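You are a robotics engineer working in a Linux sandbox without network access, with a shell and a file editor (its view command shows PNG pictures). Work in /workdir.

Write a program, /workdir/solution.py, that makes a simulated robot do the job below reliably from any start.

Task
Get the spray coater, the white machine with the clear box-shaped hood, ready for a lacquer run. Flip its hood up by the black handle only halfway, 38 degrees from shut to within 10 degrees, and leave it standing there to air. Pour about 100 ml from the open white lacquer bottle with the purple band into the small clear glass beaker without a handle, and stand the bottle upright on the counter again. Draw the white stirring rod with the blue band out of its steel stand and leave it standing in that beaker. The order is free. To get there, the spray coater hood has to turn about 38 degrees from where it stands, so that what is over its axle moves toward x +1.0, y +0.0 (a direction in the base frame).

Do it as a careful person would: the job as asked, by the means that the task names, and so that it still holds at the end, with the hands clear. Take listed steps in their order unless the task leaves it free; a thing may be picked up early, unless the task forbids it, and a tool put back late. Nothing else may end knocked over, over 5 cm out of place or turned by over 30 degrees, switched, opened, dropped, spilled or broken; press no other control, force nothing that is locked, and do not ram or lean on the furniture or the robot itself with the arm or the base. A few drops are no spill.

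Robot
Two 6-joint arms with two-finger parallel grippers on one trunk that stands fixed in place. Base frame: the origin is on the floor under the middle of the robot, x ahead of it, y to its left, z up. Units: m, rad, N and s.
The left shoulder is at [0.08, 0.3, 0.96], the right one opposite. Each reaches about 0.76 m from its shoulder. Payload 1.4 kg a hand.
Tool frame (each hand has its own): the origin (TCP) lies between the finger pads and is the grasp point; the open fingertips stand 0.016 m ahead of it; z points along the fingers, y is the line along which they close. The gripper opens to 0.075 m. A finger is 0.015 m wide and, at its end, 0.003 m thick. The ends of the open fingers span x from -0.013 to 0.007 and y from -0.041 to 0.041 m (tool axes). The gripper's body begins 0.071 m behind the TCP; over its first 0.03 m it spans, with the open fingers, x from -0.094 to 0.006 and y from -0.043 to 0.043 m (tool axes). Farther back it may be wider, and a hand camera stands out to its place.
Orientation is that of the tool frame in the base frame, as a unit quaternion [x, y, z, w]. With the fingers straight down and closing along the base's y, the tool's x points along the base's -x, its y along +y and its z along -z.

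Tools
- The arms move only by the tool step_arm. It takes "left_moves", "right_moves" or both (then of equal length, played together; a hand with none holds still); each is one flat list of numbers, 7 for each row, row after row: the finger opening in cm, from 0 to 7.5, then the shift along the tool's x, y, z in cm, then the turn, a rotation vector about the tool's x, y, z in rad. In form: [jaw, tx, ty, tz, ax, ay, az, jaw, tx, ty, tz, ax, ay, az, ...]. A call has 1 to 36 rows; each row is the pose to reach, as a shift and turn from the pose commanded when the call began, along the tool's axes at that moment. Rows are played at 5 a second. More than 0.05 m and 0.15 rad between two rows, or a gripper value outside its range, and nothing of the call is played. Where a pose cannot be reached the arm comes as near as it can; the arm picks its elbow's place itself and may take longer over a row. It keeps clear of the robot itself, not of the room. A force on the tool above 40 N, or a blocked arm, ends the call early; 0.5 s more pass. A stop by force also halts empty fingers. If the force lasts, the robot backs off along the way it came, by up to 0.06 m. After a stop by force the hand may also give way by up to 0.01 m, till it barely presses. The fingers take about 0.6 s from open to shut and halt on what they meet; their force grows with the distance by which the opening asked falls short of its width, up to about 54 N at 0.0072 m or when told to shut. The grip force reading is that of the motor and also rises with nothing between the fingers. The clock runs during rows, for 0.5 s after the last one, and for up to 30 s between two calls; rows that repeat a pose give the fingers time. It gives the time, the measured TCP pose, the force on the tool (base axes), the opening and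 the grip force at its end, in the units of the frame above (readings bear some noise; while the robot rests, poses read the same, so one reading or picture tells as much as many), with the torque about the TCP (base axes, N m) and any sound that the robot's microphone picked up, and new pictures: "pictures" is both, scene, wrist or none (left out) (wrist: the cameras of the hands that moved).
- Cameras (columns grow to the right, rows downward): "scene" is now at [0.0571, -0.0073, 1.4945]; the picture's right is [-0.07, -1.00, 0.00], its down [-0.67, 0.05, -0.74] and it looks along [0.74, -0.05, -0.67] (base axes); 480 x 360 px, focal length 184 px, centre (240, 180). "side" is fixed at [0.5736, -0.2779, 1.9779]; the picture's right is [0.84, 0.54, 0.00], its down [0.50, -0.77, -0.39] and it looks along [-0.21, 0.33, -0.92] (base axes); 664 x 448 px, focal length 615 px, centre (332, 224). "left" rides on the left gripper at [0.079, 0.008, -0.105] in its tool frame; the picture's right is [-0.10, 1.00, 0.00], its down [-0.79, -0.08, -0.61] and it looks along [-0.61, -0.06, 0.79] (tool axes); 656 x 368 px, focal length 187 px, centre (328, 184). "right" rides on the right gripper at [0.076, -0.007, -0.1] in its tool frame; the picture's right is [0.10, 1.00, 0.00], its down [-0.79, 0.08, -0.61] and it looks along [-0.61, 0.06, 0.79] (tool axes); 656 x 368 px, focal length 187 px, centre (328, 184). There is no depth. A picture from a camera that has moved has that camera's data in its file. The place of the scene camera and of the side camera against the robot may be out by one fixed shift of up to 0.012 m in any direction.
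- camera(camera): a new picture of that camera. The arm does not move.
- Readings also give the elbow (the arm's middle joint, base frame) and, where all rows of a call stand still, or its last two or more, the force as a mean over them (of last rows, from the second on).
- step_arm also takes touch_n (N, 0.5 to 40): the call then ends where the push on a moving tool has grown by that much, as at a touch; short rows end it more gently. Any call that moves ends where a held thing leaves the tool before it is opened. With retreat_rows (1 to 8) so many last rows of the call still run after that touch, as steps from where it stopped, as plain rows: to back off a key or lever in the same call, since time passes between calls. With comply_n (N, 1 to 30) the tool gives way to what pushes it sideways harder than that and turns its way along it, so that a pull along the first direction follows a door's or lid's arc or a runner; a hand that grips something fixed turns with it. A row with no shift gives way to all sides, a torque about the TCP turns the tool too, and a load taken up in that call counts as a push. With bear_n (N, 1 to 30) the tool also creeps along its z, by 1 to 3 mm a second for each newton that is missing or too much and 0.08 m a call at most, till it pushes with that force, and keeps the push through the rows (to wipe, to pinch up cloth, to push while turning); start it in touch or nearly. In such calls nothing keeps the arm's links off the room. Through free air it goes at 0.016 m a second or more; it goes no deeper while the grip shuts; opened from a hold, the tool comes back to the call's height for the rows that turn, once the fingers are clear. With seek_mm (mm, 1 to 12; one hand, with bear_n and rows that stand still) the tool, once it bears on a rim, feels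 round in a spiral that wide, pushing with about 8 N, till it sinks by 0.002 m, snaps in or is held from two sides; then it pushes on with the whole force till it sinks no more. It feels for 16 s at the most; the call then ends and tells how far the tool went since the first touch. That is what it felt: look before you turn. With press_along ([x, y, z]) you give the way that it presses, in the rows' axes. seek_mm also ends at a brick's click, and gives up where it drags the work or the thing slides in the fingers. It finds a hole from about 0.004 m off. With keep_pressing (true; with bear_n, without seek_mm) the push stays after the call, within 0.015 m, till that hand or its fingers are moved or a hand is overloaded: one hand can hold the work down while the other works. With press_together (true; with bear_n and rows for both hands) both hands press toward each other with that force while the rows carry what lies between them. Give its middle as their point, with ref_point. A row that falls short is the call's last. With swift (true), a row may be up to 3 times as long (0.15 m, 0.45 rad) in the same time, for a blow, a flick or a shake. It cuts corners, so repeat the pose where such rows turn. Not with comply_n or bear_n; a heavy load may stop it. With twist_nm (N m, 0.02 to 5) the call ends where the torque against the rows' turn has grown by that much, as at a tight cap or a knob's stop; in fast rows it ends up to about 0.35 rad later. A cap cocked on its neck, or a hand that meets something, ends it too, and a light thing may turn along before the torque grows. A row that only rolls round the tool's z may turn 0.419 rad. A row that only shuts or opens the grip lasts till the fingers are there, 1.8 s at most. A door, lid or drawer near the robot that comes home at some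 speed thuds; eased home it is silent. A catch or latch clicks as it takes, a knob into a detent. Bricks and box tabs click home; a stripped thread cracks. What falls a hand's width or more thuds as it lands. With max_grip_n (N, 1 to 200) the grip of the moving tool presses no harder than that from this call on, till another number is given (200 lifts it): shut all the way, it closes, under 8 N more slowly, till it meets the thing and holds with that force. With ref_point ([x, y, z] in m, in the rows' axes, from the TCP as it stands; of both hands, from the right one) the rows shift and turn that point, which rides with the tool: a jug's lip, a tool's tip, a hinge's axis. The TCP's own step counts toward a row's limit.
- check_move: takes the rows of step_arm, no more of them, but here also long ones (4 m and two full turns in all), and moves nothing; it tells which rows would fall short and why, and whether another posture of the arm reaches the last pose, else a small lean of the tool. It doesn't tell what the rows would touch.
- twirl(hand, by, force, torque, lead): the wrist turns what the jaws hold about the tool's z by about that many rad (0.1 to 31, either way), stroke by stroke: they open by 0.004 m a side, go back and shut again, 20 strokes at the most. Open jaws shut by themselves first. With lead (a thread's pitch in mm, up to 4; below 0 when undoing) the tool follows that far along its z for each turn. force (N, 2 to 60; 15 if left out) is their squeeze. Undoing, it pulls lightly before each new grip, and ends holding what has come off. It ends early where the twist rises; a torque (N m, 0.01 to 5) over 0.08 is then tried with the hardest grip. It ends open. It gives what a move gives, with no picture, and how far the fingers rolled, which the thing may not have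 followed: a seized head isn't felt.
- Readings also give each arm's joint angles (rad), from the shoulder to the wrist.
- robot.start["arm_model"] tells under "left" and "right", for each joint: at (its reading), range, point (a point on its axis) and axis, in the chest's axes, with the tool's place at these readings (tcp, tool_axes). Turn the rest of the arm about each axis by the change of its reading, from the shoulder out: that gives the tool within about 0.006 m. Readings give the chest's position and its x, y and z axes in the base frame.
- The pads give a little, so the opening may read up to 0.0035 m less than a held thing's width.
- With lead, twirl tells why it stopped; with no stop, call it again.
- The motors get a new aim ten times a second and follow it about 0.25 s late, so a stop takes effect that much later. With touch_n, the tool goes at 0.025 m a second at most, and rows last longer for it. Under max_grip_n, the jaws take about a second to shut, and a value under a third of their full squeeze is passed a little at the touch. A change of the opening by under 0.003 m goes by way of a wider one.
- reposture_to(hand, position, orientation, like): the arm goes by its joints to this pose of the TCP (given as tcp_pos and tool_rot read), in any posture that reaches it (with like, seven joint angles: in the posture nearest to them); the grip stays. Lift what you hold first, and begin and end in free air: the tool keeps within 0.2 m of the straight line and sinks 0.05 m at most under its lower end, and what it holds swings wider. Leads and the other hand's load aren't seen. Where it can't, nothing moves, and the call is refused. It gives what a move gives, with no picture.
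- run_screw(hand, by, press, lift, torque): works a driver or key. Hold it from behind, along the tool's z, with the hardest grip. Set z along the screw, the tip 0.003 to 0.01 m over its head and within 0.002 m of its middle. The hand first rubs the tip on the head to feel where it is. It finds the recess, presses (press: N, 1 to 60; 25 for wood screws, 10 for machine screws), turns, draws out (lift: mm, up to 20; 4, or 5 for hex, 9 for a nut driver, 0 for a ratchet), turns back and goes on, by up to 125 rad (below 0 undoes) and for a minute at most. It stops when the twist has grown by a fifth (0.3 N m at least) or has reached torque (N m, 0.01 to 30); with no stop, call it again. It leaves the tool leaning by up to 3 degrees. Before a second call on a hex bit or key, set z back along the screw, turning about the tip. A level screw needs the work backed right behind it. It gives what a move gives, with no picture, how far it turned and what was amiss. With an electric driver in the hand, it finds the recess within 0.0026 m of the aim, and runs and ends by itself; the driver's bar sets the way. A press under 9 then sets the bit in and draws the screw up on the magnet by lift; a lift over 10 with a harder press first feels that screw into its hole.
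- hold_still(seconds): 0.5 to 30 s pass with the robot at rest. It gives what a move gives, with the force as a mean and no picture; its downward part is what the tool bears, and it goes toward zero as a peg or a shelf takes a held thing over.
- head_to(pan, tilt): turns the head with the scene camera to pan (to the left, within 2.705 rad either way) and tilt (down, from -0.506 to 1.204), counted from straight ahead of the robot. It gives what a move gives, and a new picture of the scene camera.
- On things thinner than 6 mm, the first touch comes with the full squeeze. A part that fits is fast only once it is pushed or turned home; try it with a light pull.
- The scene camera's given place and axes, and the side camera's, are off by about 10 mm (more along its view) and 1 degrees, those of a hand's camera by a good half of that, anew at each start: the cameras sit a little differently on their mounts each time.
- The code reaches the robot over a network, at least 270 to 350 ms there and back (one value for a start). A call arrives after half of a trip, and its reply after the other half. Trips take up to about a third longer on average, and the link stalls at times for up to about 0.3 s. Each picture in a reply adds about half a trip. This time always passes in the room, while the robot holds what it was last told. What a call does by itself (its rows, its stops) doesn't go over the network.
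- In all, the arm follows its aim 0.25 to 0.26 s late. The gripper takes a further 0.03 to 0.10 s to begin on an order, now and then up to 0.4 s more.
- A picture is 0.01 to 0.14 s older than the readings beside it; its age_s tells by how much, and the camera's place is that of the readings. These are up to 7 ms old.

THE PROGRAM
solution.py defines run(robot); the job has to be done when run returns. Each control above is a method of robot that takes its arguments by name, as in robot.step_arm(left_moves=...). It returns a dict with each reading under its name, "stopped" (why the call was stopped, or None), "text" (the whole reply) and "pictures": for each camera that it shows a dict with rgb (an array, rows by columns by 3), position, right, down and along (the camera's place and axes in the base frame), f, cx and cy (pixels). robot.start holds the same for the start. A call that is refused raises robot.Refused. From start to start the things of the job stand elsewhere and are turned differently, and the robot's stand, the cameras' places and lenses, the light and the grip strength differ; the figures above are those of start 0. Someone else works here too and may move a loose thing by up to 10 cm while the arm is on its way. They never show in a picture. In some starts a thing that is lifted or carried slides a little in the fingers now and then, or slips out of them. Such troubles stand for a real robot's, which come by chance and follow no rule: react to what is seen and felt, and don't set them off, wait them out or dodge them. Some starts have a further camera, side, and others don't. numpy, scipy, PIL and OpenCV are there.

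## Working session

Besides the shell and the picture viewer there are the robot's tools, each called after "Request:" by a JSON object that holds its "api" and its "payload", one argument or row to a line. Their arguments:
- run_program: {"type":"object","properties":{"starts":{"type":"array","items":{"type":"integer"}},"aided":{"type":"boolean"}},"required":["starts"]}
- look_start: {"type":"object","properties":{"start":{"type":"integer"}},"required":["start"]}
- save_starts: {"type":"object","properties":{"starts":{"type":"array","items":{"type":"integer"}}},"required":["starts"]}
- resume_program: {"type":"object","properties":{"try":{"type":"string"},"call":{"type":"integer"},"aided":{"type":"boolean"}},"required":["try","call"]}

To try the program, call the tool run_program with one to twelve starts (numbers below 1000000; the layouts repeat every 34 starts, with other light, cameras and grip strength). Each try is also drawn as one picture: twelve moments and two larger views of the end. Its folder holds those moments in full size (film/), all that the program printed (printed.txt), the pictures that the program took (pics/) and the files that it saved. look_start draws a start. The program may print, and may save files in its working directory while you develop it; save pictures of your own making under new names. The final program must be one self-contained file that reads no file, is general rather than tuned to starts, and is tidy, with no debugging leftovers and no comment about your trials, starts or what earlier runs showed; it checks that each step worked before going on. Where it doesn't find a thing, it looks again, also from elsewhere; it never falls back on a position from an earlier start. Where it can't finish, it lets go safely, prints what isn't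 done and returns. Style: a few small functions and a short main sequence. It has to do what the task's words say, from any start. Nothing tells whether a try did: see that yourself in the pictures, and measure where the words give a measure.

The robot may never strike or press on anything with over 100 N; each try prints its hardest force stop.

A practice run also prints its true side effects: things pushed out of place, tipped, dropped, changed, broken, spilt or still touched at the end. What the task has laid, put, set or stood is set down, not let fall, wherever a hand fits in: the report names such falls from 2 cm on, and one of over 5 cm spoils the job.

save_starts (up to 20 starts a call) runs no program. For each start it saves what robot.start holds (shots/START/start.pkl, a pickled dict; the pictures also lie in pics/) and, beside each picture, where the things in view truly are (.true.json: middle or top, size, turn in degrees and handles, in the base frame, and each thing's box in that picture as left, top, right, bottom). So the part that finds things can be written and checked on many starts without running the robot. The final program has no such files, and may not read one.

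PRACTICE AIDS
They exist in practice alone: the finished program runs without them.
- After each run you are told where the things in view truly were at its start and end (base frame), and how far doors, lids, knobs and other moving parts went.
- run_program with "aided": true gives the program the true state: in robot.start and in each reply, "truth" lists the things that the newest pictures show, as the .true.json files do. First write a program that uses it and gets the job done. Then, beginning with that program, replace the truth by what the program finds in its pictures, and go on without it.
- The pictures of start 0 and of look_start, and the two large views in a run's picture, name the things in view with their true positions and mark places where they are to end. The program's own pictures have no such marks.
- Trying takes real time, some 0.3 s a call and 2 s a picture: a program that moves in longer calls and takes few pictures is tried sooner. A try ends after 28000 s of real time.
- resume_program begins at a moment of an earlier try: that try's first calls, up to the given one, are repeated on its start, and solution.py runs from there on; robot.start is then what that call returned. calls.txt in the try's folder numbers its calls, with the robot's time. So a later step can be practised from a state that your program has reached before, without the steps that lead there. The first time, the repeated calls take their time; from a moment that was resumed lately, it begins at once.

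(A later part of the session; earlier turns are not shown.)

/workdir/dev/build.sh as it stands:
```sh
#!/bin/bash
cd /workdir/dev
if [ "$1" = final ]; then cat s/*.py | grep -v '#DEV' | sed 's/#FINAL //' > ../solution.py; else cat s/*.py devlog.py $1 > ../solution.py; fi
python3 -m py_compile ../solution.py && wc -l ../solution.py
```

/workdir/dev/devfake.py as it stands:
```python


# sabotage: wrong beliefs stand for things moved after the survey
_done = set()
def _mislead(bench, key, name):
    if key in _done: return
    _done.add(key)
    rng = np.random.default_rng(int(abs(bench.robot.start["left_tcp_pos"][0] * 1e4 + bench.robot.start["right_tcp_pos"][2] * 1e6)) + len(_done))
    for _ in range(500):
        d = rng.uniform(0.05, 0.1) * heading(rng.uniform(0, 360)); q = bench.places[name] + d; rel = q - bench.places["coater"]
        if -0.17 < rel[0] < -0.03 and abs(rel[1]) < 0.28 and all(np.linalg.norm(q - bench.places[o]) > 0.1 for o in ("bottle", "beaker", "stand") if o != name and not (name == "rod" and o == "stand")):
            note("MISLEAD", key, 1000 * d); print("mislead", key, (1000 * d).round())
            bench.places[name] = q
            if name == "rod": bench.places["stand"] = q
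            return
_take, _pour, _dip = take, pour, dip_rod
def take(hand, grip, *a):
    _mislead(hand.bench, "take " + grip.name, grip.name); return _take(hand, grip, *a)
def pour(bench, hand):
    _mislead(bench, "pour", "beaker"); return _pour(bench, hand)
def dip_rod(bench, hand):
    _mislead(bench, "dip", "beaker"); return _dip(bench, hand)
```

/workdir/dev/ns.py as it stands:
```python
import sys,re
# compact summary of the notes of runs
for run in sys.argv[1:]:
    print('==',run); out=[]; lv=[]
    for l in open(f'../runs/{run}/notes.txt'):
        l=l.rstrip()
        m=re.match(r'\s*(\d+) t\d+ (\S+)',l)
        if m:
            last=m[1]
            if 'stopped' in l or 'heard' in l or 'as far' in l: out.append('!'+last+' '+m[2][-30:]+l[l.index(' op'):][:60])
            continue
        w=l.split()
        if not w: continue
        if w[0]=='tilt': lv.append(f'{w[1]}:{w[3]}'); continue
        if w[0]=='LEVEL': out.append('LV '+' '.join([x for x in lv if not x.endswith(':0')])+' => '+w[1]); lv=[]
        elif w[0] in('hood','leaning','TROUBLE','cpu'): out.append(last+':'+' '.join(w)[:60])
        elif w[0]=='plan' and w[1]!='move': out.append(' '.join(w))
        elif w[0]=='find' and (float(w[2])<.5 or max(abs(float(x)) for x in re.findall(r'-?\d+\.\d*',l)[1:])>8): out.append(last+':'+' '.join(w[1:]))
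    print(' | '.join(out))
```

Request:
{"api": "run_program", "payload": {
  "starts": [27],
  "aided": true
}}

```text
start 27: the program ran to its end; ended at 159 s after 60 calls; force stops 0; side effects: none; picture: runs/027_start27/film.png
truly, at the start (base frame, m): spray coater hood middle [0.777, 0.12, 1.112], turned to -0.0 degrees (shut 0.0, open 75.0); lacquer bottle middle [0.602, -0.128, 0.994], turned 117.0 degrees; lab beaker middle [0.56, 0.039, 0.947], turned 42.0 degrees; wash counter top [0.55, -0.05, 0.9], turned -90.0 degrees; stirring rod middle [0.495, 0.329, 1.008], turned -180.0 degrees; lid middle [0.57, -0.21, 0.908], turned -180.0 degrees; stirring rod stand middle [0.495, 0.329, 0.937], turned -180.0 degrees; spray coater power switch middle [0.653, 0.252, 0.946], turned to -7.0 degrees (shut -7.0, open 7.0); spray coater start button middle [0.654, 0.204, 0.946], slid to -0.0 (shut 0.0, open 0.003); spray coater stop button middle [0.654, 0.154, 0.946], slid to -0.0 (shut 0.0, open 0.003); circuit board middle [0.55, -0.65, 0.908], turned -180.0 degrees; ultraviolet curing box drawer middle [0.799, -0.37, 0.951], slid to 0.0 (shut 0.0, open 0.16); potting mould middle [0.55, 0.637, 0.925], turned -90.0 degrees; wash cupboard second door middle [0.46, 0.415, 0.493], turned to 0.0 degrees (shut 0.0, open 95.0)
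truly, at the end (base frame, m): spray coater hood middle [0.777, 0.12, 1.112], turned to -0.0 degrees (shut 0.0, open 75.0); lacquer bottle middle [0.602, -0.128, 0.994], turned 117.0 degrees; lab beaker middle [0.56, 0.039, 0.947], turned 42.0 degrees; wash counter top [0.55, -0.05, 0.9], turned -90.0 degrees; stirring rod middle [0.503, 0.259, 0.904], turned 90.0 degrees; stirring rod stand middle [0.495, 0.329, 0.937], turned -180.0 degrees; lid middle [0.57, -0.21, 0.908], turned -180.0 degrees; potting mould middle [0.55, 0.637, 0.925], turned -90.0 degrees
truly, parts that move: spray coater hood turns from 0 (shut) to 75 (open) degrees: -0 at the start, -0 to -0 on the way, -0 at the end; spray coater power switch turns from -7 (shut) to 7 (open) degrees: -7 at the start, -7 to -7 on the way, -7 at the end; spray coater start button slides from 0 (shut) to 3 (open) mm: -0 at the start, -0 to -0 on the way, -0 at the end; spray coater stop button slides from 0 (shut) to 3 (open) mm: -0 at the start, -0 to -0 on the way, -0 at the end; ultraviolet curing box drawer slides from 0 (shut) to 160 (open) mm: 0 at the start, 0 to 0 on the way, 0 at the end; wash cupboard second door turns from 0 (shut) to 95 (open) degrees: 0 at the start, 0 to 0 on the way, 0 at the end; vacuum chamber vent valve turns from 0 (shut) to 90 (open) degrees: 0 at the start, 0 to 0 on the way, 0 at the end; vacuum chamber pump switch turns from -7 (shut) to 7 (open) degrees: -7 at the start, -7 to -7 on the way, -7 at the end
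Trying again, as test.
Trying again, as test.
Trying again, as test.
Trying again, as test.
Trying again, as the rod could not be found.
Trying again, as the rod could not be found.
Not done: stand the stirring rod in the beaker, as the rod could not be found.
```

```bash
cd /workdir/dev; ./build.sh devfake.py
```

```text
1061 ../solution.py
```

Request:
{"api": "run_program", "payload": {
  "starts": [27,28,29,30,31,33],
  "aided": true
}}

```text
start 27: the program ran to its end; ended at 382 s after 157 calls; force stops 0; side effects: none; picture: runs/028_start27/film.png
truly, at the start (base frame, m): spray coater hood middle [0.777, 0.12, 1.112], turned to -0.0 degrees (shut 0.0, open 75.0); lacquer bottle middle [0.602, -0.128, 0.994], turned 117.0 degrees; lab beaker middle [0.56, 0.039, 0.947], turned 42.0 degrees; wash counter top [0.55, -0.05, 0.9], turned -90.0 degrees; stirring rod middle [0.495, 0.329, 1.008], turned -180.0 degrees; lid middle [0.57, -0.21, 0.908], turned -180.0 degrees; stirring rod stand middle [0.495, 0.329, 0.937], turned -180.0 degrees; spray coater power switch middle [0.653, 0.252, 0.946], turned to -7.0 degrees (shut -7.0, open 7.0); spray coater start button middle [0.654, 0.204, 0.946], slid to -0.0 (shut 0.0, open 0.003); spray coater stop button middle [0.654, 0.154, 0.946], slid to -0.0 (shut 0.0, open 0.003); circuit board middle [0.55, -0.65, 0.908], turned -180.0 degrees; ultraviolet curing box drawer middle [0.799, -0.37, 0.951], slid to 0.0 (shut 0.0, open 0.16); potting mould middle [0.55, 0.637, 0.925], turned -90.0 degrees; wash cupboard second door middle [0.46, 0.415, 0.493], turned to 0.0 degrees (shut 0.0, open 95.0)
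truly, at the end (base frame, m): spray coater hood middle [0.781, 0.12, 1.236], turned to 39.3 degrees (shut 0.0, open 75.0); lacquer bottle middle [0.601, -0.127, 0.994], turned 131.0 degrees; lab beaker middle [0.56, 0.039, 0.947], turned 42.0 degrees; wash counter top [0.55, -0.05, 0.9], turned -90.0 degrees; stirring rod middle [0.54, 0.053, 0.991], turned 132.0 degrees; stirring rod stand middle [0.495, 0.329, 0.937], turned 180.0 degrees; lid middle [0.57, -0.21, 0.908], turned -180.0 degrees; potting mould middle [0.55, 0.637, 0.925], turned -90.0 degrees; circuit board middle [0.55, -0.65, 0.908], turned -180.0 degrees
truly, parts that move: spray coater hood turns from 0 (shut) to 75 (open) degrees: -0 at the start, -0 to 39.3 on the way, 39.3 at the end; spray coater power switch turns from -7 (shut) to 7 (open) degrees: -7 at the start, -7 to -7 on the way, -7 at the end; spray coater start button slides from 0 (shut) to 3 (open) mm: -0 at the start, -0 to -0 on the way, -0 at the end; spray coater stop button slides from 0 (shut) to 3 (open) mm: -0 at the start, -0 to -0 on the way, -0 at the end; ultraviolet curing box drawer slides from 0 (shut) to 160 (open) mm: 0 at the start, 0 to 0 on the way, 0 at the end; wash cupboard second door turns from 0 (shut) to 95 (open) degrees: 0 at the start, 0 to 0 on the way, 0 at the end; spray coater nozzle slides from 0 (shut) to 140 (open) mm: 0 at the start, 0 to 0 on the way, 0 at the end; vacuum chamber vent valve turns from 0 (shut) to 90 (open) degrees: 0 at the start, 0 to 0 on the way, 0 at the end
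mislead take bottle [-49. -14.   0.]
Trying again, as the bottle has been moved.
mislead pour [-74.   8.   0.]
Trying again, as the beaker has been moved.
mislead take rod [46. 48.  0.]
Trying again, as the rod has been moved.
mislead dip [ -4. -57.   0.]
Trying again, as the beaker has been moved.
Trying again, as the rod does not stand in the beaker.
Trying again, as the rod could not be found.
Not done: stand the stirring rod in the beaker, as the rod could not be found.

start 28: the program ran to its end; ended at 312 s after 138 calls; force stops 0; side effects: none; picture: runs/028_start28/film.png
truly, at the start (base frame, m): spray coater hood middle [0.727, 0.07, 1.112], turned to -0.0 degrees (shut 0.0, open 75.0); lacquer bottle middle [0.529, -0.111, 0.994], turned -36.0 degrees; lab beaker middle [0.522, 0.065, 0.947], turned 75.0 degrees; wash counter top [0.5, -0.1, 0.9], turned -90.0 degrees; stirring rod middle [0.445, 0.151, 1.008], turned -180.0 degrees; stirring rod stand middle [0.445, 0.151, 0.937], turned -180.0 degrees; lid middle [0.52, -0.26, 0.908], turned -180.0 degrees; potting mould middle [0.5, 0.459, 0.925], turned -90.0 degrees; spray coater power switch middle [0.603, 0.202, 0.946], turned to -7.0 degrees (shut -7.0, open 7.0); spray coater start button middle [0.604, 0.154, 0.946], slid to -0.0 (shut 0.0, open 0.003); spray coater stop button middle [0.604, 0.104, 0.946], slid to -0.0 (shut 0.0, open 0.003); measuring jug middle [0.5, 0.619, 0.972], turned -90.0 degrees; wash cupboard second door middle [0.41, 0.365, 0.493], turned to 0.0 degrees (shut 0.0, open 95.0); vacuum chamber pump switch middle [0.633, 0.552, 0.943], turned to -7.0 degrees (shut -7.0, open 7.0); ultraviolet curing box power switch middle [0.713, -0.311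, 1.048], turned to -7.0 degrees (shut -7.0, open 7.0); wash cupboard third door middle [0.41, -0.125, 0.493], turned to 0.0 degrees (shut 0.0, open 95.0)
truly, at the end (base frame, m): spray coater hood middle [0.73, 0.07, 1.232], turned to 37.9 degrees (shut 0.0, open 75.0); lacquer bottle middle [0.537, -0.105, 0.994], turned -28.0 degrees; lab beaker middle [0.522, 0.065, 0.947], turned 75.0 degrees; wash counter top [0.5, -0.1, 0.9], turned -90.0 degrees; stirring rod middle [0.498, 0.073, 0.991], turned -170.0 degrees; potting mould middle [0.5, 0.459, 0.925], turned -90.0 degrees; measuring jug middle [0.5, 0.619, 0.972], turned -90.0 degrees; stirring rod stand middle [0.445, 0.151, 0.937], turned -180.0 degrees; lid middle [0.52, -0.26, 0.908], turned -180.0 degrees; circuit board middle [0.5, -0.7, 0.908], turned -180.0 degrees; spray coater power switch middle [0.603, 0.202, 0.946], turned to -7.0 degrees (shut -7.0, open 7.0); vacuum chamber pump switch middle [0.633, 0.552, 0.943], turned to -7.0 degrees (shut -7.0, open 7.0)
truly, parts that move: spray coater hood turns from 0 (shut) to 75 (open) degrees: -0 at the start, -0 to 38 on the way, 37.9 at the end; spray coater power switch turns from -7 (shut) to 7 (open) degrees: -7 at the start, -7 to -7 on the way, -7 at the end; spray coater start button slides from 0 (shut) to 3 (open) mm: -0 at the start, -0 to -0 on the way, -0 at the end; spray coater stop button slides from 0 (shut) to 3 (open) mm: -0 at the start, -0 to -0 on the way, -0 at the end; wash cupboard second door turns from 0 (shut) to 95 (open) degrees: 0 at the start, 0 to 0 on the way, 0 at the end; vacuum chamber pump switch turns from -7 (shut) to 7 (open) degrees: -7 at the start, -7 to -7 on the way, -7 at the end; ultraviolet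 curing box power switch turns from -7 (shut) to 7 (open) degrees: -7 at the start, -7 to -7 on the way, -7 at the end; wash cupboard third door turns from 0 (shut) to 95 (open) degrees: 0 at the start, 0 to 0 on the way, 0 at the end
mislead take bottle [ 22. -67.   0.]
Trying again, as the bottle has been moved.
mislead pour [ 22. -50.   0.]
Trying again, as the bottle slipped out of the fingers.
mislead take rod [50. 28.  0.]
Trying again, as the rod has been moved.
mislead dip [27. 91.  0.]
Trying again, as the beaker has been moved.

start 29: the program ran to its end; ended at 318 s after 136 calls; force stops 0; side effects: none; picture: runs/028_start29/film.png
truly, at the start (base frame, m): spray coater hood middle [0.727, 0.02, 1.112], turned to -0.0 degrees (shut 0.0, open 75.0); lacquer bottle middle [0.575, -0.177, 0.994], turned -23.0 degrees; lab beaker middle [0.533, 0.071, 0.947], turned -158.0 degrees; wash counter top [0.5, -0.15, 0.9], turned -90.0 degrees; stirring rod middle [0.476, 0.162, 1.008], turned -180.0 degrees; lid middle [0.52, -0.31, 0.908], turned -180.0 degrees; stirring rod stand middle [0.476, 0.162, 0.937], turned -180.0 degrees; potting mould middle [0.531, 0.47, 0.925], turned -90.0 degrees; spray coater power switch middle [0.603, 0.152, 0.946], turned to -7.0 degrees (shut -7.0, open 7.0); spray coater start button middle [0.604, 0.104, 0.946], slid to -0.0 (shut 0.0, open 0.003); vacuum chamber pump switch middle [0.633, 0.502, 0.943], turned to -7.0 degrees (shut -7.0, open 7.0); spray coater stop button middle [0.604, 0.054, 0.946], slid to -0.0 (shut 0.0, open 0.003); wash cupboard second door middle [0.41, 0.315, 0.493], turned to 0.0 degrees (shut 0.0, open 95.0); vacuum chamber power switch middle [0.633, 0.546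, 0.943], turned to -7.0 degrees (shut -7.0, open 7.0); measuring jug middle [0.531, 0.63, 0.972], turned -90.0 degrees; wash cupboard third door middle [0.41, -0.175, 0.493], turned to 0.0 degrees (shut 0.0, open 95.0)
truly, at the end (base frame, m): spray coater hood middle [0.73, 0.02, 1.232], turned to 38.0 degrees (shut 0.0, open 75.0); lacquer bottle middle [0.519, -0.176, 0.994], turned -24.0 degrees; lab beaker middle [0.533, 0.071, 0.947], turned -158.0 degrees; wash counter top [0.5, -0.15, 0.9], turned -90.0 degrees; stirring rod middle [0.507, 0.077, 0.991], turned -179.0 degrees; potting mould middle [0.531, 0.47, 0.925], turned -90.0 degrees; lid middle [0.52, -0.31, 0.908], turned -180.0 degrees; stirring rod stand middle [0.476, 0.162, 0.937], turned -180.0 degrees; measuring jug middle [0.531, 0.63, 0.972], turned -90.0 degrees; vacuum chamber pump switch middle [0.633, 0.502, 0.943], turned to -7.0 degrees (shut -7.0, open 7.0); vacuum chamber power switch middle [0.633, 0.546, 0.943], turned to -7.0 degrees (shut -7.0, open 7.0)
truly, parts that move: spray coater hood turns from 0 (shut) to 75 (open) degrees: -0 at the start, -0 to 38.1 on the way, 38 at the end; spray coater power switch turns from -7 (shut) to 7 (open) degrees: -7 at the start, -7 to -7 on the way, -7 at the end; spray coater start button slides from 0 (shut) to 3 (open) mm: -0 at the start, -0 to -0 on the way, -0 at the end; vacuum chamber pump switch turns from -7 (shut) to 7 (open) degrees: -7 at the start, -7 to -7 on the way, -7 at the end; spray coater stop button slides from 0 (shut) to 3 (open) mm: -0 at the start, -0 to -0 on the way, -0 at the end; wash cupboard second door turns from 0 (shut) to 95 (open) degrees: 0 at the start, 0 to 0 on the way, 0 at the end; vacuum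 chamber power switch turns from -7 (shut) to 7 (open) degrees: -7 at the start, -7 to -7 on the way, -7 at the end; wash cupboard third door turns from 0 (shut) to 95 (open) degrees: 0 at the start, 0 to 0 on the way, 0 at the end
mislead take bottle [-56.  38.   0.]
Trying again, as the bottle has been moved.
mislead pour [-10. -65.   0.]
Trying again, as the beaker has been moved.
mislead take rod [36. 59.  0.]
Trying again, as the rod has been moved.
mislead dip [-51.  -9.   0.]
Trying again, as the beaker has been moved.

start 30: the program ran to its end; ended at 335 s after 138 calls; force stops 0; side effects: none; picture: runs/028_start30/film.png
truly, at the start (base frame, m): spray coater hood middle [0.727, -0.03, 1.112], turned to -0.0 degrees (shut 0.0, open 75.0); lacquer bottle middle [0.554, -0.168, 0.994], turned -39.0 degrees; lab beaker middle [0.561, -0.026, 0.947], turned 147.0 degrees; wash counter top [0.5, -0.2, 0.9], turned -90.0 degrees; stirring rod middle [0.474, 0.112, 1.008], turned -180.0 degrees; lid middle [0.52, -0.36, 0.908], turned -180.0 degrees; stirring rod stand middle [0.474, 0.112, 0.937], turned -180.0 degrees; potting mould middle [0.529, 0.42, 0.925], turned -90.0 degrees; spray coater power switch middle [0.603, 0.102, 0.946], turned to -7.0 degrees (shut -7.0, open 7.0); vacuum chamber pump switch middle [0.633, 0.452, 0.943], turned to -7.0 degrees (shut -7.0, open 7.0); measuring jug middle [0.529, 0.58, 0.972], turned -90.0 degrees; vacuum chamber power switch middle [0.633, 0.496, 0.943], turned to -7.0 degrees (shut -7.0, open 7.0); spray coater start button middle [0.604, 0.054, 0.946], slid to -0.0 (shut 0.0, open 0.003); wash cupboard second door middle [0.41, 0.265, 0.493], turned to 0.0 degrees (shut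 0.0, open 95.0); wash cupboard third door middle [0.41, -0.225, 0.493], turned to 0.0 degrees (shut 0.0, open 95.0); spray coater stop button middle [0.604, 0.004, 0.946], slid to -0.0 (shut 0.0, open 0.003)
truly, at the end (base frame, m): spray coater hood middle [0.729, -0.03, 1.231], turned to 37.5 degrees (shut 0.0, open 75.0); lacquer bottle middle [0.521, -0.17, 0.994], turned -39.0 degrees; lab beaker middle [0.561, -0.026, 0.947], turned 147.0 degrees; wash counter top [0.5, -0.2, 0.9], turned -90.0 degrees; stirring rod middle [0.536, -0.02, 0.991], turned 180.0 degrees; potting mould middle [0.529, 0.42, 0.925], turned -90.0 degrees; lid middle [0.52, -0.36, 0.908], turned -180.0 degrees; measuring jug middle [0.529, 0.58, 0.972], turned -90.0 degrees; vacuum chamber pump switch middle [0.633, 0.452, 0.943], turned to -7.0 degrees (shut -7.0, open 7.0); stirring rod stand middle [0.474, 0.112, 0.937], turned -180.0 degrees; vacuum chamber power switch middle [0.633, 0.496, 0.943], turned to -7.0 degrees (shut -7.0, open 7.0)
truly, parts that move: spray coater hood turns from 0 (shut) to 75 (open) degrees: -0 at the start, -0 to 37.6 on the way, 37.5 at the end; spray coater power switch turns from -7 (shut) to 7 (open) degrees: -7 at the start, -7 to -7 on the way, -7 at the end; vacuum chamber pump switch turns from -7 (shut) to 7 (open) degrees: -7 at the start, -7 to -7 on the way, -7 at the end; vacuum chamber power switch turns from -7 (shut) to 7 (open) degrees: -7 at the start, -7 to -7 on the way, -7 at the end; spray coater start button slides from 0 (shut) to 3 (open) mm: -0 at the start, -0 to -0 on the way, -0 at the end; wash cupboard second door turns from 0 (shut) to 95 (open) degrees: 0 at the start, 0 to 0 on the way, 0 at the end; wash cupboard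 third door turns from 0 (shut) to 95 (open) degrees: 0 at the start, 0 to 0 on the way, 0 at the end; spray coater stop button slides from 0 (shut) to 3 (open) mm: -0 at the start, -0 to -0 on the way, -0 at the end
mislead take bottle [-56. -30.   0.]
Trying again, as the bottle has been moved.
mislead pour [-81.  18.   0.]
Trying again, as the beaker has been moved.
mislead take rod [-18.  60.   0.]
Trying again, as the rod has been moved.
mislead dip [-45.  31.   0.]
Trying again, as the beaker has been moved.

start 31: the program ran to its end; ended at 335 s after 151 calls; force stops 0; side effects: none; picture: runs/028_start31/film.png
truly, at the start (base frame, m): spray coater hood middle [0.727, -0.03, 1.112], turned to -0.0 degrees (shut 0.0, open 75.0); lacquer bottle middle [0.537, -0.228, 0.994], turned -91.0 degrees; lab beaker middle [0.468, -0.016, 0.947], turned 163.0 degrees; wash counter top [0.5, -0.2, 0.9], turned -90.0 degrees; stirring rod middle [0.445, 0.185, 1.008], turned -180.0 degrees; stirring rod stand middle [0.445, 0.185, 0.937], turned -180.0 degrees; lid middle [0.52, -0.36, 0.908], turned -180.0 degrees; potting mould middle [0.5, 0.493, 0.925], turned -90.0 degrees; spray coater power switch middle [0.603, 0.102, 0.946], turned to -7.0 degrees (shut -7.0, open 7.0); vacuum chamber pump switch middle [0.633, 0.452, 0.943], turned to -7.0 degrees (shut -7.0, open 7.0); vacuum chamber power switch middle [0.633, 0.496, 0.943], turned to -7.0 degrees (shut -7.0, open 7.0); spray coater start button middle [0.604, 0.054, 0.946], slid to -0.0 (shut 0.0, open 0.003); wash cupboard second door middle [0.41, 0.265, 0.493], turned to 0.0 degrees (shut 0.0, open 95.0); wash cupboard third door middle [0.41, -0.225, 0.493], turned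 to 0.0 degrees (shut 0.0, open 95.0); measuring jug middle [0.5, 0.653, 0.972], turned -90.0 degrees; spray coater stop button middle [0.604, 0.004, 0.946], slid to -0.0 (shut 0.0, open 0.003)
truly, at the end (base frame, m): spray coater hood middle [0.729, -0.03, 1.23], turned to 37.4 degrees (shut 0.0, open 75.0); lacquer bottle middle [0.533, -0.232, 0.994], turned -91.0 degrees; lab beaker middle [0.468, -0.016, 0.947], turned 163.0 degrees; wash counter top [0.5, -0.2, 0.9], turned -90.0 degrees; stirring rod middle [0.442, -0.007, 0.991], turned 169.0 degrees; potting mould middle [0.5, 0.493, 0.925], turned -90.0 degrees; lid middle [0.52, -0.36, 0.908], turned -180.0 degrees; stirring rod stand middle [0.445, 0.185, 0.937], turned 180.0 degrees; measuring jug middle [0.5, 0.653, 0.972], turned -90.0 degrees; vacuum chamber pump switch middle [0.633, 0.452, 0.943], turned to -7.0 degrees (shut -7.0, open 7.0); vacuum chamber power switch middle [0.633, 0.496, 0.943], turned to -7.0 degrees (shut -7.0, open 7.0)
truly, parts that move: spray coater hood turns from 0 (shut) to 75 (open) degrees: -0 at the start, -0 to 37.5 on the way, 37.4 at the end; spray coater power switch turns from -7 (shut) to 7 (open) degrees: -7 at the start, -7 to -7 on the way, -7 at the end; vacuum chamber pump switch turns from -7 (shut) to 7 (open) degrees: -7 at the start, -7 to -7 on the way, -7 at the end; vacuum chamber power switch turns from -7 (shut) to 7 (open) degrees: -7 at the start, -7 to -7 on the way, -7 at the end; spray coater start button slides from 0 (shut) to 3 (open) mm: -0 at the start, -0 to -0 on the way, -0 at the end; wash cupboard second door turns from 0 (shut) to 95 (open) degrees: 0 at the start, 0 to 0 on the way, 0 at the end; wash cupboard third door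 turns from 0 (shut) to 95 (open) degrees: 0 at the start, 0 to 0 on the way, 0 at the end; spray coater stop button slides from 0 (shut) to 3 (open) mm: -0 at the start, -0 to -0 on the way, -0 at the end
mislead take bottle [-58. -45.   0.]
Trying again, as the bottle has been moved.
Trying again, as the bottle slipped out of the fingers.
mislead pour [-40. -57.   0.]
Trying again, as the beaker has been moved.
mislead take rod [-10. -65.   0.]
Trying again, as the rod has been moved.
mislead dip [ 57. -10.   0.]
Trying again, as the beaker has been moved.

start 33: the program ran to its end; ended at 330 s after 135 calls; force stops 0; side effects: none; picture: runs/028_start33/film.png
truly, at the start (base frame, m): spray coater hood middle [0.777, 0.12, 1.112], turned to -0.0 degrees (shut 0.0, open 75.0); lacquer bottle middle [0.554, -0.094, 0.994], turned -43.0 degrees; lab beaker middle [0.544, 0.026, 0.947], turned 123.0 degrees; wash counter top [0.55, -0.05, 0.9], turned -90.0 degrees; stirring rod middle [0.495, 0.325, 1.008], turned -180.0 degrees; stirring rod stand middle [0.495, 0.325, 0.937], turned -180.0 degrees; lid middle [0.57, -0.21, 0.908], turned -180.0 degrees; spray coater power switch middle [0.653, 0.252, 0.946], turned to -7.0 degrees (shut -7.0, open 7.0); spray coater start button middle [0.654, 0.204, 0.946], slid to -0.0 (shut 0.0, open 0.003); spray coater stop button middle [0.654, 0.154, 0.946], slid to -0.0 (shut 0.0, open 0.003); circuit board middle [0.55, -0.65, 0.908], turned -180.0 degrees; ultraviolet curing box power switch middle [0.763, -0.261, 1.048], turned to -7.0 degrees (shut -7.0, open 7.0); ultraviolet curing box drawer middle [0.799, -0.37, 0.951], slid to 0.0 (shut 0.0, open 0.16); potting mould middle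 [0.55, 0.633, 0.925], turned -90.0 degrees; wash cupboard second door middle [0.46, 0.415, 0.493], turned to 0.0 degrees (shut 0.0, open 95.0)
truly, at the end (base frame, m): spray coater hood middle [0.777, 0.12, 1.224], turned to 35.5 degrees (shut 0.0, open 75.0); lacquer bottle middle [0.551, -0.096, 0.994], turned -42.0 degrees; lab beaker middle [0.544, 0.025, 0.947], turned 122.0 degrees; wash counter top [0.55, -0.05, 0.9], turned -90.0 degrees; stirring rod middle [0.521, 0.039, 0.991], turned 128.0 degrees; stirring rod stand middle [0.495, 0.325, 0.937], turned -180.0 degrees; potting mould middle [0.55, 0.633, 0.925], turned -90.0 degrees; lid middle [0.57, -0.21, 0.908], turned -180.0 degrees; circuit board middle [0.55, -0.65, 0.908], turned -180.0 degrees; spray coater power switch middle [0.653, 0.252, 0.946], turned to -7.0 degrees (shut -7.0, open 7.0)
truly, parts that move: spray coater hood turns from 0 (shut) to 75 (open) degrees: -0 at the start, -0 to 35.5 on the way, 35.5 at the end; spray coater power switch turns from -7 (shut) to 7 (open) degrees: -7 at the start, -7 to -7 on the way, -7 at the end; spray coater start button slides from 0 (shut) to 3 (open) mm: -0 at the start, -0 to -0 on the way, -0 at the end; spray coater stop button slides from 0 (shut) to 3 (open) mm: -0 at the start, -0 to -0 on the way, -0 at the end; ultraviolet curing box power switch turns from -7 (shut) to 7 (open) degrees: -7 at the start, -7 to -7 on the way, -7 at the end; ultraviolet curing box drawer slides from 0 (shut) to 160 (open) mm: 0 at the start, 0 to 0 on the way, 0 at the end; wash cupboard second door turns from 0 (shut) to 95 (open) degrees: 0 at the start, 0 to 0 on the way, 0 at the end; spray coater nozzle slides from 0 (shut) to 140 (open)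 mm: 0 at the start, 0 to 0 on the way, 0 at the end
mislead take bottle [-40. -30.   0.]
Trying again, as the bottle has been moved.
mislead pour [-48.  73.   0.]
Trying again, as the beaker is no longer where it was.
mislead take rod [-14. -53.   0.]
Trying again, as the rod has been moved.
mislead dip [-64.   4.   0.]
Trying again, as the beaker has been moved.
```

```bash
cd /workdir/runs; for r in 028_start28 028_start31; do echo == $r; grep -B9 -A12 "TROUBLE the bottle slipped" $r/notes.txt | sed 's/attempt.persist.//' | grep -v -E "coater|spot hood|spot rod|plan move" | cut -c1-250; done; grep -B4 -A1 leaning 028_start27/notes.txt | cut -c1-150;  cd ../dev; for s in 27 28 29 30 31 33; do python3 ns.py 028_start$s | grep -oE "=> [0-9.]+|leaning [^|]*|![^|]*" | tr '\n' ' '; grep -A3 "dip_rod/look/picture" ../runs/028_start$s/notes.txt | grep "find beaker" | tr -s ' ' | tr '\n' ' '; echo; done
```

```text
== 028_start28
      held 0.53 [80.9  0.  26. ] 21.1
      look right shift [ 1.3  2.3 -5.6] twist [-4.3 -0.1  0.6]
      MISLEAD pour [ 21.8 -50.2   0. ]
      plan pour ['right', np.float64(21.077160654845947), 72, -1] room 19
 37 t106 pour_lacquer/persist/pour/pour/travel/move r p[ 453 -104 1150] lag[0 0 0] sag[0. 0. 0.] op0.2 stopped in row 8 (right hand): the held thing left the tool; the commanded pose is now the measured one
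 38 t107 pour_lacquer/persist/pour/pour/travel/move/let_go/move r p[ 453 -104 1150] lag[0 0 0] sag[0. 0. 0.] op0.2 
 39 t109 pour_lacquer/persist/pour/pour/travel/move/let_go/set_jaw r p[ 452 -104 1148] lag[1 0 2] sag[ 0.2 -0.2  0.1] op74.7 
 40 t111 pour_lacquer/persist/pour/pour/travel/move/let_go/move r p[ 384 -116 1167] lag[-3 -2 -1] sag[ 0.1  0.2 -0.2] op74.7 
      TROUBLE the bottle slipped out of the fingers
      TROUBLE the bottle slipped out of the fingers
 41 t115 survey/park/travel/move r p[ 248 -413 1083] lag[0 0 3] sag[ 0.4 -0.3  0. ] op74.7 
      spot beaker 0.66 [532.6  78.8 900. ]
      spot bottle 0.5 [549.8 -94.  900. ]
      spot beaker 0.66 [533.1  78.5 900. ]
      spot bottle 0.49 [548.8 -93.8 900. ]
== 028_start31
      look right shift [-13.8   7.7   4.1] twist [-0.6 -0.9 -0.1]
      find bottle 0.77 [-4.9  0.6 -1.7]
 20 t52 raise_hood/pour_lacquer/take/take/move r p[ 541 -229  978] lag[4 0 2] sag[-0.2 -0.9  0.3] op75.1 
 21 t54 raise_hood/pour_lacquer/take/take/set_jaw r p[ 542 -229  979] lag[4 0 1] sag[-0.2 -0.7  0.2] op69.4 
 22 t55 raise_hood/pour_lacquer/move r p[ 529 -231  983] lag[16  3 48] sag[ 0.9 -8.4  0.1] op69.4 
 23 t58 raise_hood/pour_lacquer/move r p[ 557 -226 1073] lag[1 0 6] sag[ 0.2 -0.8 -0.2] op24.6 
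 24 t59 raise_hood/pour_lacquer/move/let_go/move r p[ 557 -227 1072] lag[0 1 0] sag[-0.  0. -0.] op24.6 
 25 t61 raise_hood/pour_lacquer/move/let_go/set_jaw r p[ 557 -227 1072] lag[0 1 0] sag[-0.  0. -0.] op75.1 
 26 t63 raise_hood/pour_lacquer/move/let_go/move r p[ 488 -237 1091] lag[-3 -2 -2] sag[-0.   0.5  0.2] op75.1 
      TROUBLE the bottle slipped out of the fingers
 27 t66 survey/park/travel/move r p[ 265 -416 1074] lag[-1 -1  2] sag[ 0.3 -0.   0.1] op75.1 
      spot beaker 0.92 [458.9  -9.2 900. ]
      spot bottle 0.63 [ 524.6 -221.2  900. ]
      spot beaker 0.92 [458.7  -9.  900. ]
      spot bottle 0.63 [ 523.9 -221.2  900. ]
135 t320 attempt/persist/stand_rod/persist/dip_rod/dip_rod/let_go/move l p[ 458   94 1106] lag[-1  1  1] sag[ 0.1  0.2 -0.4] op29.9 
136 t321 attempt/persist/stand_rod/look/picture l p[ 458   94 1106] lag[-1  1  2] sag[ 0.1  0.1 -0.3] op29.9 
      coater 0.4
      look left shift [ 25.7  -0.9 -14.6] twist [0.3 2.8 1.4]
      leaning 0.44 [ -6.3   4.3 174.2]
      TROUBLE the rod does not stand in the beaker
!49 lacquer/persist/pour/pour/move op71.4 stopped in row 3 (right hand): the arm was blocked;   => 31.5 leaning 0.44 [ -6.3 4.3 174.2]   find beaker 0.59 [10.5 56.2 -4.5]  find beaker 0.51 [0.4 1.5 0.9] 
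!37 /persist/pour/pour/travel/move op0.2 stopped in row 8 (right hand): the held thing left th  => 31.5 leaning 0.81 [-61.5 16.7 174.9]   find beaker 0.59 [-21. -95.6 -4.5]  find beaker 0.51 [-2.1 1.5 1.5] 
=> 31.5 leaning 0.66 [-56.6 17.8 176.6]   find beaker 0.57 [48.4 9.9 1.5]  find beaker 0.54 [-2.8 0.8 0.8] 
=> 31.5 leaning 0.67 [-58.3 12.4 187.5]   find beaker 0.44 [ 56.2 -36.8 -6.6]  find beaker 0.42 [ 4.3 -2.2 -4.3] 
=> 32.5 leaning 0.64 [ -6.9 9.9 174.9]   find beaker 0.53 [-60.8 11.1 1.3]  find beaker 0.55 [-5.4 1.7 1.3] 
=> 31.5 leaning 0.63 [-64.9 32.1 180.2]   find beaker 0.54 [113.6 -6.7 -24.2]  find beaker 0.53 [ 1.1 -1.9 -2.5] 
```

```bash
cd /workdir/dev; ls; wc -l s/*.py; cat build.sh; ls /workdir/runs | tail -20
```

```text
base.py
build.sh
cap
cap2.py
cap3.py
cap4.py
capf
caph
capl
devfail.py
devfake.py
devlog.py
e1.py
e2.py
e3.py
e4.py
fake.py
hs.py
kin.py
lab.py
lib.py
mk.sh
mont.py
ns.py
per.py
pl.py
pt.py
replay.py
s
s_016
s_017
s_021
sub.py
summ.py
t1.py
t10.py
t11.py
t2.py
t20.py
t21.py
t22.py
t23.py
t24.py
t25.py
t26.py
t27.py
t28.py
t29.py
t3.py
t30.py
t31.py
t32.py
t33.py
t34.py
t35.py
t36.py
t37.py
t38.py
t39.py
t4.py
t40.py
t41.py
t42.py
t43.py
t44.py
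t45.py
t46.py
t47.py
t48.py
t5.py
t50.py
t51.py
t52.py
t53.py
t54.py
t55.py
t56.py
t57.py
t58.py
t59.py
t6.py
t60.py
t61.py
t62.py
t63.py
t64.py
t65.py
t66.py
t67.py
t68.py
t69.py
t7.py
t70.py
t71.py
t72.py
t73.py
t8.py
t80.py
t81.py
t82.py
t83.py
t84.py
t85.py
t86.py
t87.py
t88.py
t89.py
t9.py
t90.py
t91.py
t92.py
t93.py
t94.py
t95.py
vis.py
wp.py
x1.py
x2.py
x3.py
   55 s/a_geo.py
   82 s/b_view.py
  186 s/c_models.py
  109 s/d_plan.py
  268 s/e_hand.py
  313 s/f_steps.py
 1013 total
#!/bin/bash
cd /workdir/dev
if [ "$1" = final ]; then cat s/*.py | grep -v '#DEV' | sed 's/#FINAL //' > ../solution.py; else cat s/*.py devlog.py $1 > ../solution.py; fi
python3 -m py_compile ../solution.py && wc -l ../solution.py
021_start520115
021_start591884
022_start520115
023_start520115
024_start520115
025_start22
025_start23
025_start24
025_start25
025_start27
025_start520115
026_start27
026_start5
027_start27
028_start27
028_start28
028_start29
028_start30
028_start31
028_start33
```

```bash
cd /workdir/dev; cat s/a_geo.py s/b_view.py
```

```text
import re
from contextlib import suppress
from functools import partial
from itertools import product

import cv2
import numpy as np
from scipy.spatial.transform import Rotation

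X, Y, Z = np.eye(3)
COUNTER, OPEN = 0.9, 0.075
HOOD_ANGLE = 38
HOOD_WEIGHT, HOOD_DRAG = 4, 6  # N at the handle
STIFFNESS = np.array([80, 80, 80, 10, 10, 10])  # N m / rad
LEVEL = 0.0315  # of 100 ml in the beaker

BOTTLE_R, BOTTLE_H, NECK_R = 0.036, 0.188, 0.0135
BEAKER_R, BEAKER_H = 0.034, 0.095
ROD_R, ROD_L, STAND_H = 0.004, 0.2, 0.075
HANDLE, HINGE = np.array([0, 0, 0.198]), np.array([0.317, 0, 0.268])


def unit(a):
    return a / np.maximum(np.linalg.norm(a, axis=-1, keepdims=True), 1e-9)


def rot(vector):
    return Rotation.from_rotvec(vector).as_matrix()


def rotvec(matrix):
    return Rotation.from_matrix(matrix).as_rotvec()


def turn(axis, degrees):
    return rot(np.radians(degrees) * axis)


def heading(azimuth):
    return turn(Z, azimuth) @ X


def tool(azimuth, pitch, roll=0):
    """Orientation of a hand that points to azimuth, pitched down; roll 0 has its camera below."""
    return turn(Z, azimuth) @ turn(Y, 90 + pitch) @ turn(Z, roll)


def between(poses, step, angle):
    """The poses after the first, filled in so that no step is longer than this (m, rad)."""
    filled = []
    for (p, R), (q, S) in zip(poses, poses[1:]):
        w = rotvec(R.T @ S)
        n = int(max(np.linalg.norm(q - p) / step, np.linalg.norm(w) / angle)) + 1
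        filled += [(p + (q - p) * k / n, R @ rot(w * k / n)) for k in range(1, n + 1)]
    return filled


# Colours as weights on the logarithm of red, green and blue.
DARK, RED, BLUE, PURPLE = (-1 / 3, -1 / 3, -1 / 3), (1, -1, 0), (-1, 0, 1), (0.4, -1, 0.6)


class View:
    """One picture with its camera. Its measures take strokes: rows of points in the room."""

    def __init__(self, picture):
        self.rgb, self.f = picture["rgb"], picture["f"]
        self.centre = np.array([picture["cx"], picture["cy"]]) - 0.5
        self.p = np.array(picture["position"], float)
        self.R = rot(rotvec(np.c_[picture["right"], picture["down"], picture["along"]]))
        self.channels = {}

    def project(self, points):
        d = (points - self.p) @ self.R
        return self.centre + self.f * d[..., :2] / np.maximum(d[..., 2:], 1e-3)

    def sample(self, colour, pixels):
        if colour not in self.channels:
            self.channels[colour] = np.log(self.rgb + np.float32(15)) @ np.float32(colour)
        return cv2.remap(self.channels[colour], np.float32(pixels), None, cv2.INTER_LINEAR, None, cv2.BORDER_CONSTANT, np.nan)

    def across(self, colour, stroke, offsets):
        """The colour at these distances (pixels) to the left of a stroke."""
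        pixels = self.project(stroke)
        left = unit(np.gradient(pixels, axis=-2))[..., ::-1] * (1, -1)
        return [self.sample(colour, pixels + offset * left) for offset in offsets]

    def edge(self, colour, stroke, scale):
        """From -1 to 1 at each point: how much more of the colour lies left of the stroke than right."""
        left, right = self.across(colour, stroke, (1.1, -1.1))
        return np.nan_to_num(np.tanh((left - right) / scale))

    def ridge(self, colour, stroke, scale, width=1.5):
        """From 0 to 1 at each point: how much more of the colour lies on the stroke than on both sides."""
        left, middle, right = self.across(colour, stroke, (width, 0, -width))
        return np.nan_to_num(np.tanh(np.maximum(middle - np.maximum(left, right), 0) / scale))

    def level(self, doubt=4):
        """Turns the camera so that the picture's straight lines run along the room's axes, and returns the turn.
        About y it seeks only so many degrees, as a tilted hood offers a second answer there."""
        grey = cv2.createCLAHE(2.0, (4, 4)).apply(cv2.cvtColor(self.rgb, cv2.COLOR_RGB2GRAY))
        ends = cv2.createLineSegmentDetector().detect(grey)[0].reshape(-1, 2, 2)
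        length = np.linalg.norm(ends[:, 0] - ends[:, 1], axis=1)
        ends, length = ends[length > 15], length[length > 15]
        rays = np.dstack([(ends - self.centre) / self.f, np.ones((len(ends), 2))]) @ self.R.T
        planes = unit(np.cross(rays[:, 0], rays[:, 1]))
        turns = rot(np.radians(grid((8, doubt, 8), (1, 1, 1))))
        misfit = np.abs(planes @ turns.transpose(0, 2, 1)).min(-1)
        Q = turns[(np.exp(-(misfit / 0.015) ** 2) @ length).argmax()]
        for width in (0.02, 0.015, 0.01, 0.01, 0.008, 0.008):
            normals = planes @ Q.T
            axes = np.eye(3)[np.abs(normals).argmin(1)]
            misfit, J = (normals * axes).sum(1), np.cross(normals, axes)
            weighted = J.T * length * np.exp(-(misfit / width) ** 2)
            Q = rot(-np.linalg.solve(weighted @ J + np.eye(3), weighted @ misfit)) @ Q
        self.R = Q @ self.R
        return Q


def grid(spans, steps):
    axes = [step * np.arange(-round(span / step), round(span / step) + 1) for span, step in zip(spans, steps)]
    return np.stack(np.meshgrid(*axes), -1).reshape(-1, len(axes))


def search(score, guess, spans, step):
    """The best score within spans of the guess, and its place: a grid, then its best peaks refined."""
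    steps = np.ones(len(spans)) * step
    places = guess + grid(spans, steps)
    scores = np.concatenate([score(part) for part in np.array_split(places, len(places) // 3000 + 1)])
    around, peaks = grid(2 * steps * (np.array(spans) > 0), steps), []
    for _ in range(4):
        best = places[scores.argmax()]
        scores[(np.abs(places - best) < 2.5 * steps).all(1)] = -np.inf
        for size in (0.5, 0.25, 0.25, 0.12, 0.06):
            fine = score(best + size * around)
            best = best + size * around[fine.argmax()]
        peaks.append((fine.max(), best))
    return max(peaks, key=lambda peak: peak[0])
```

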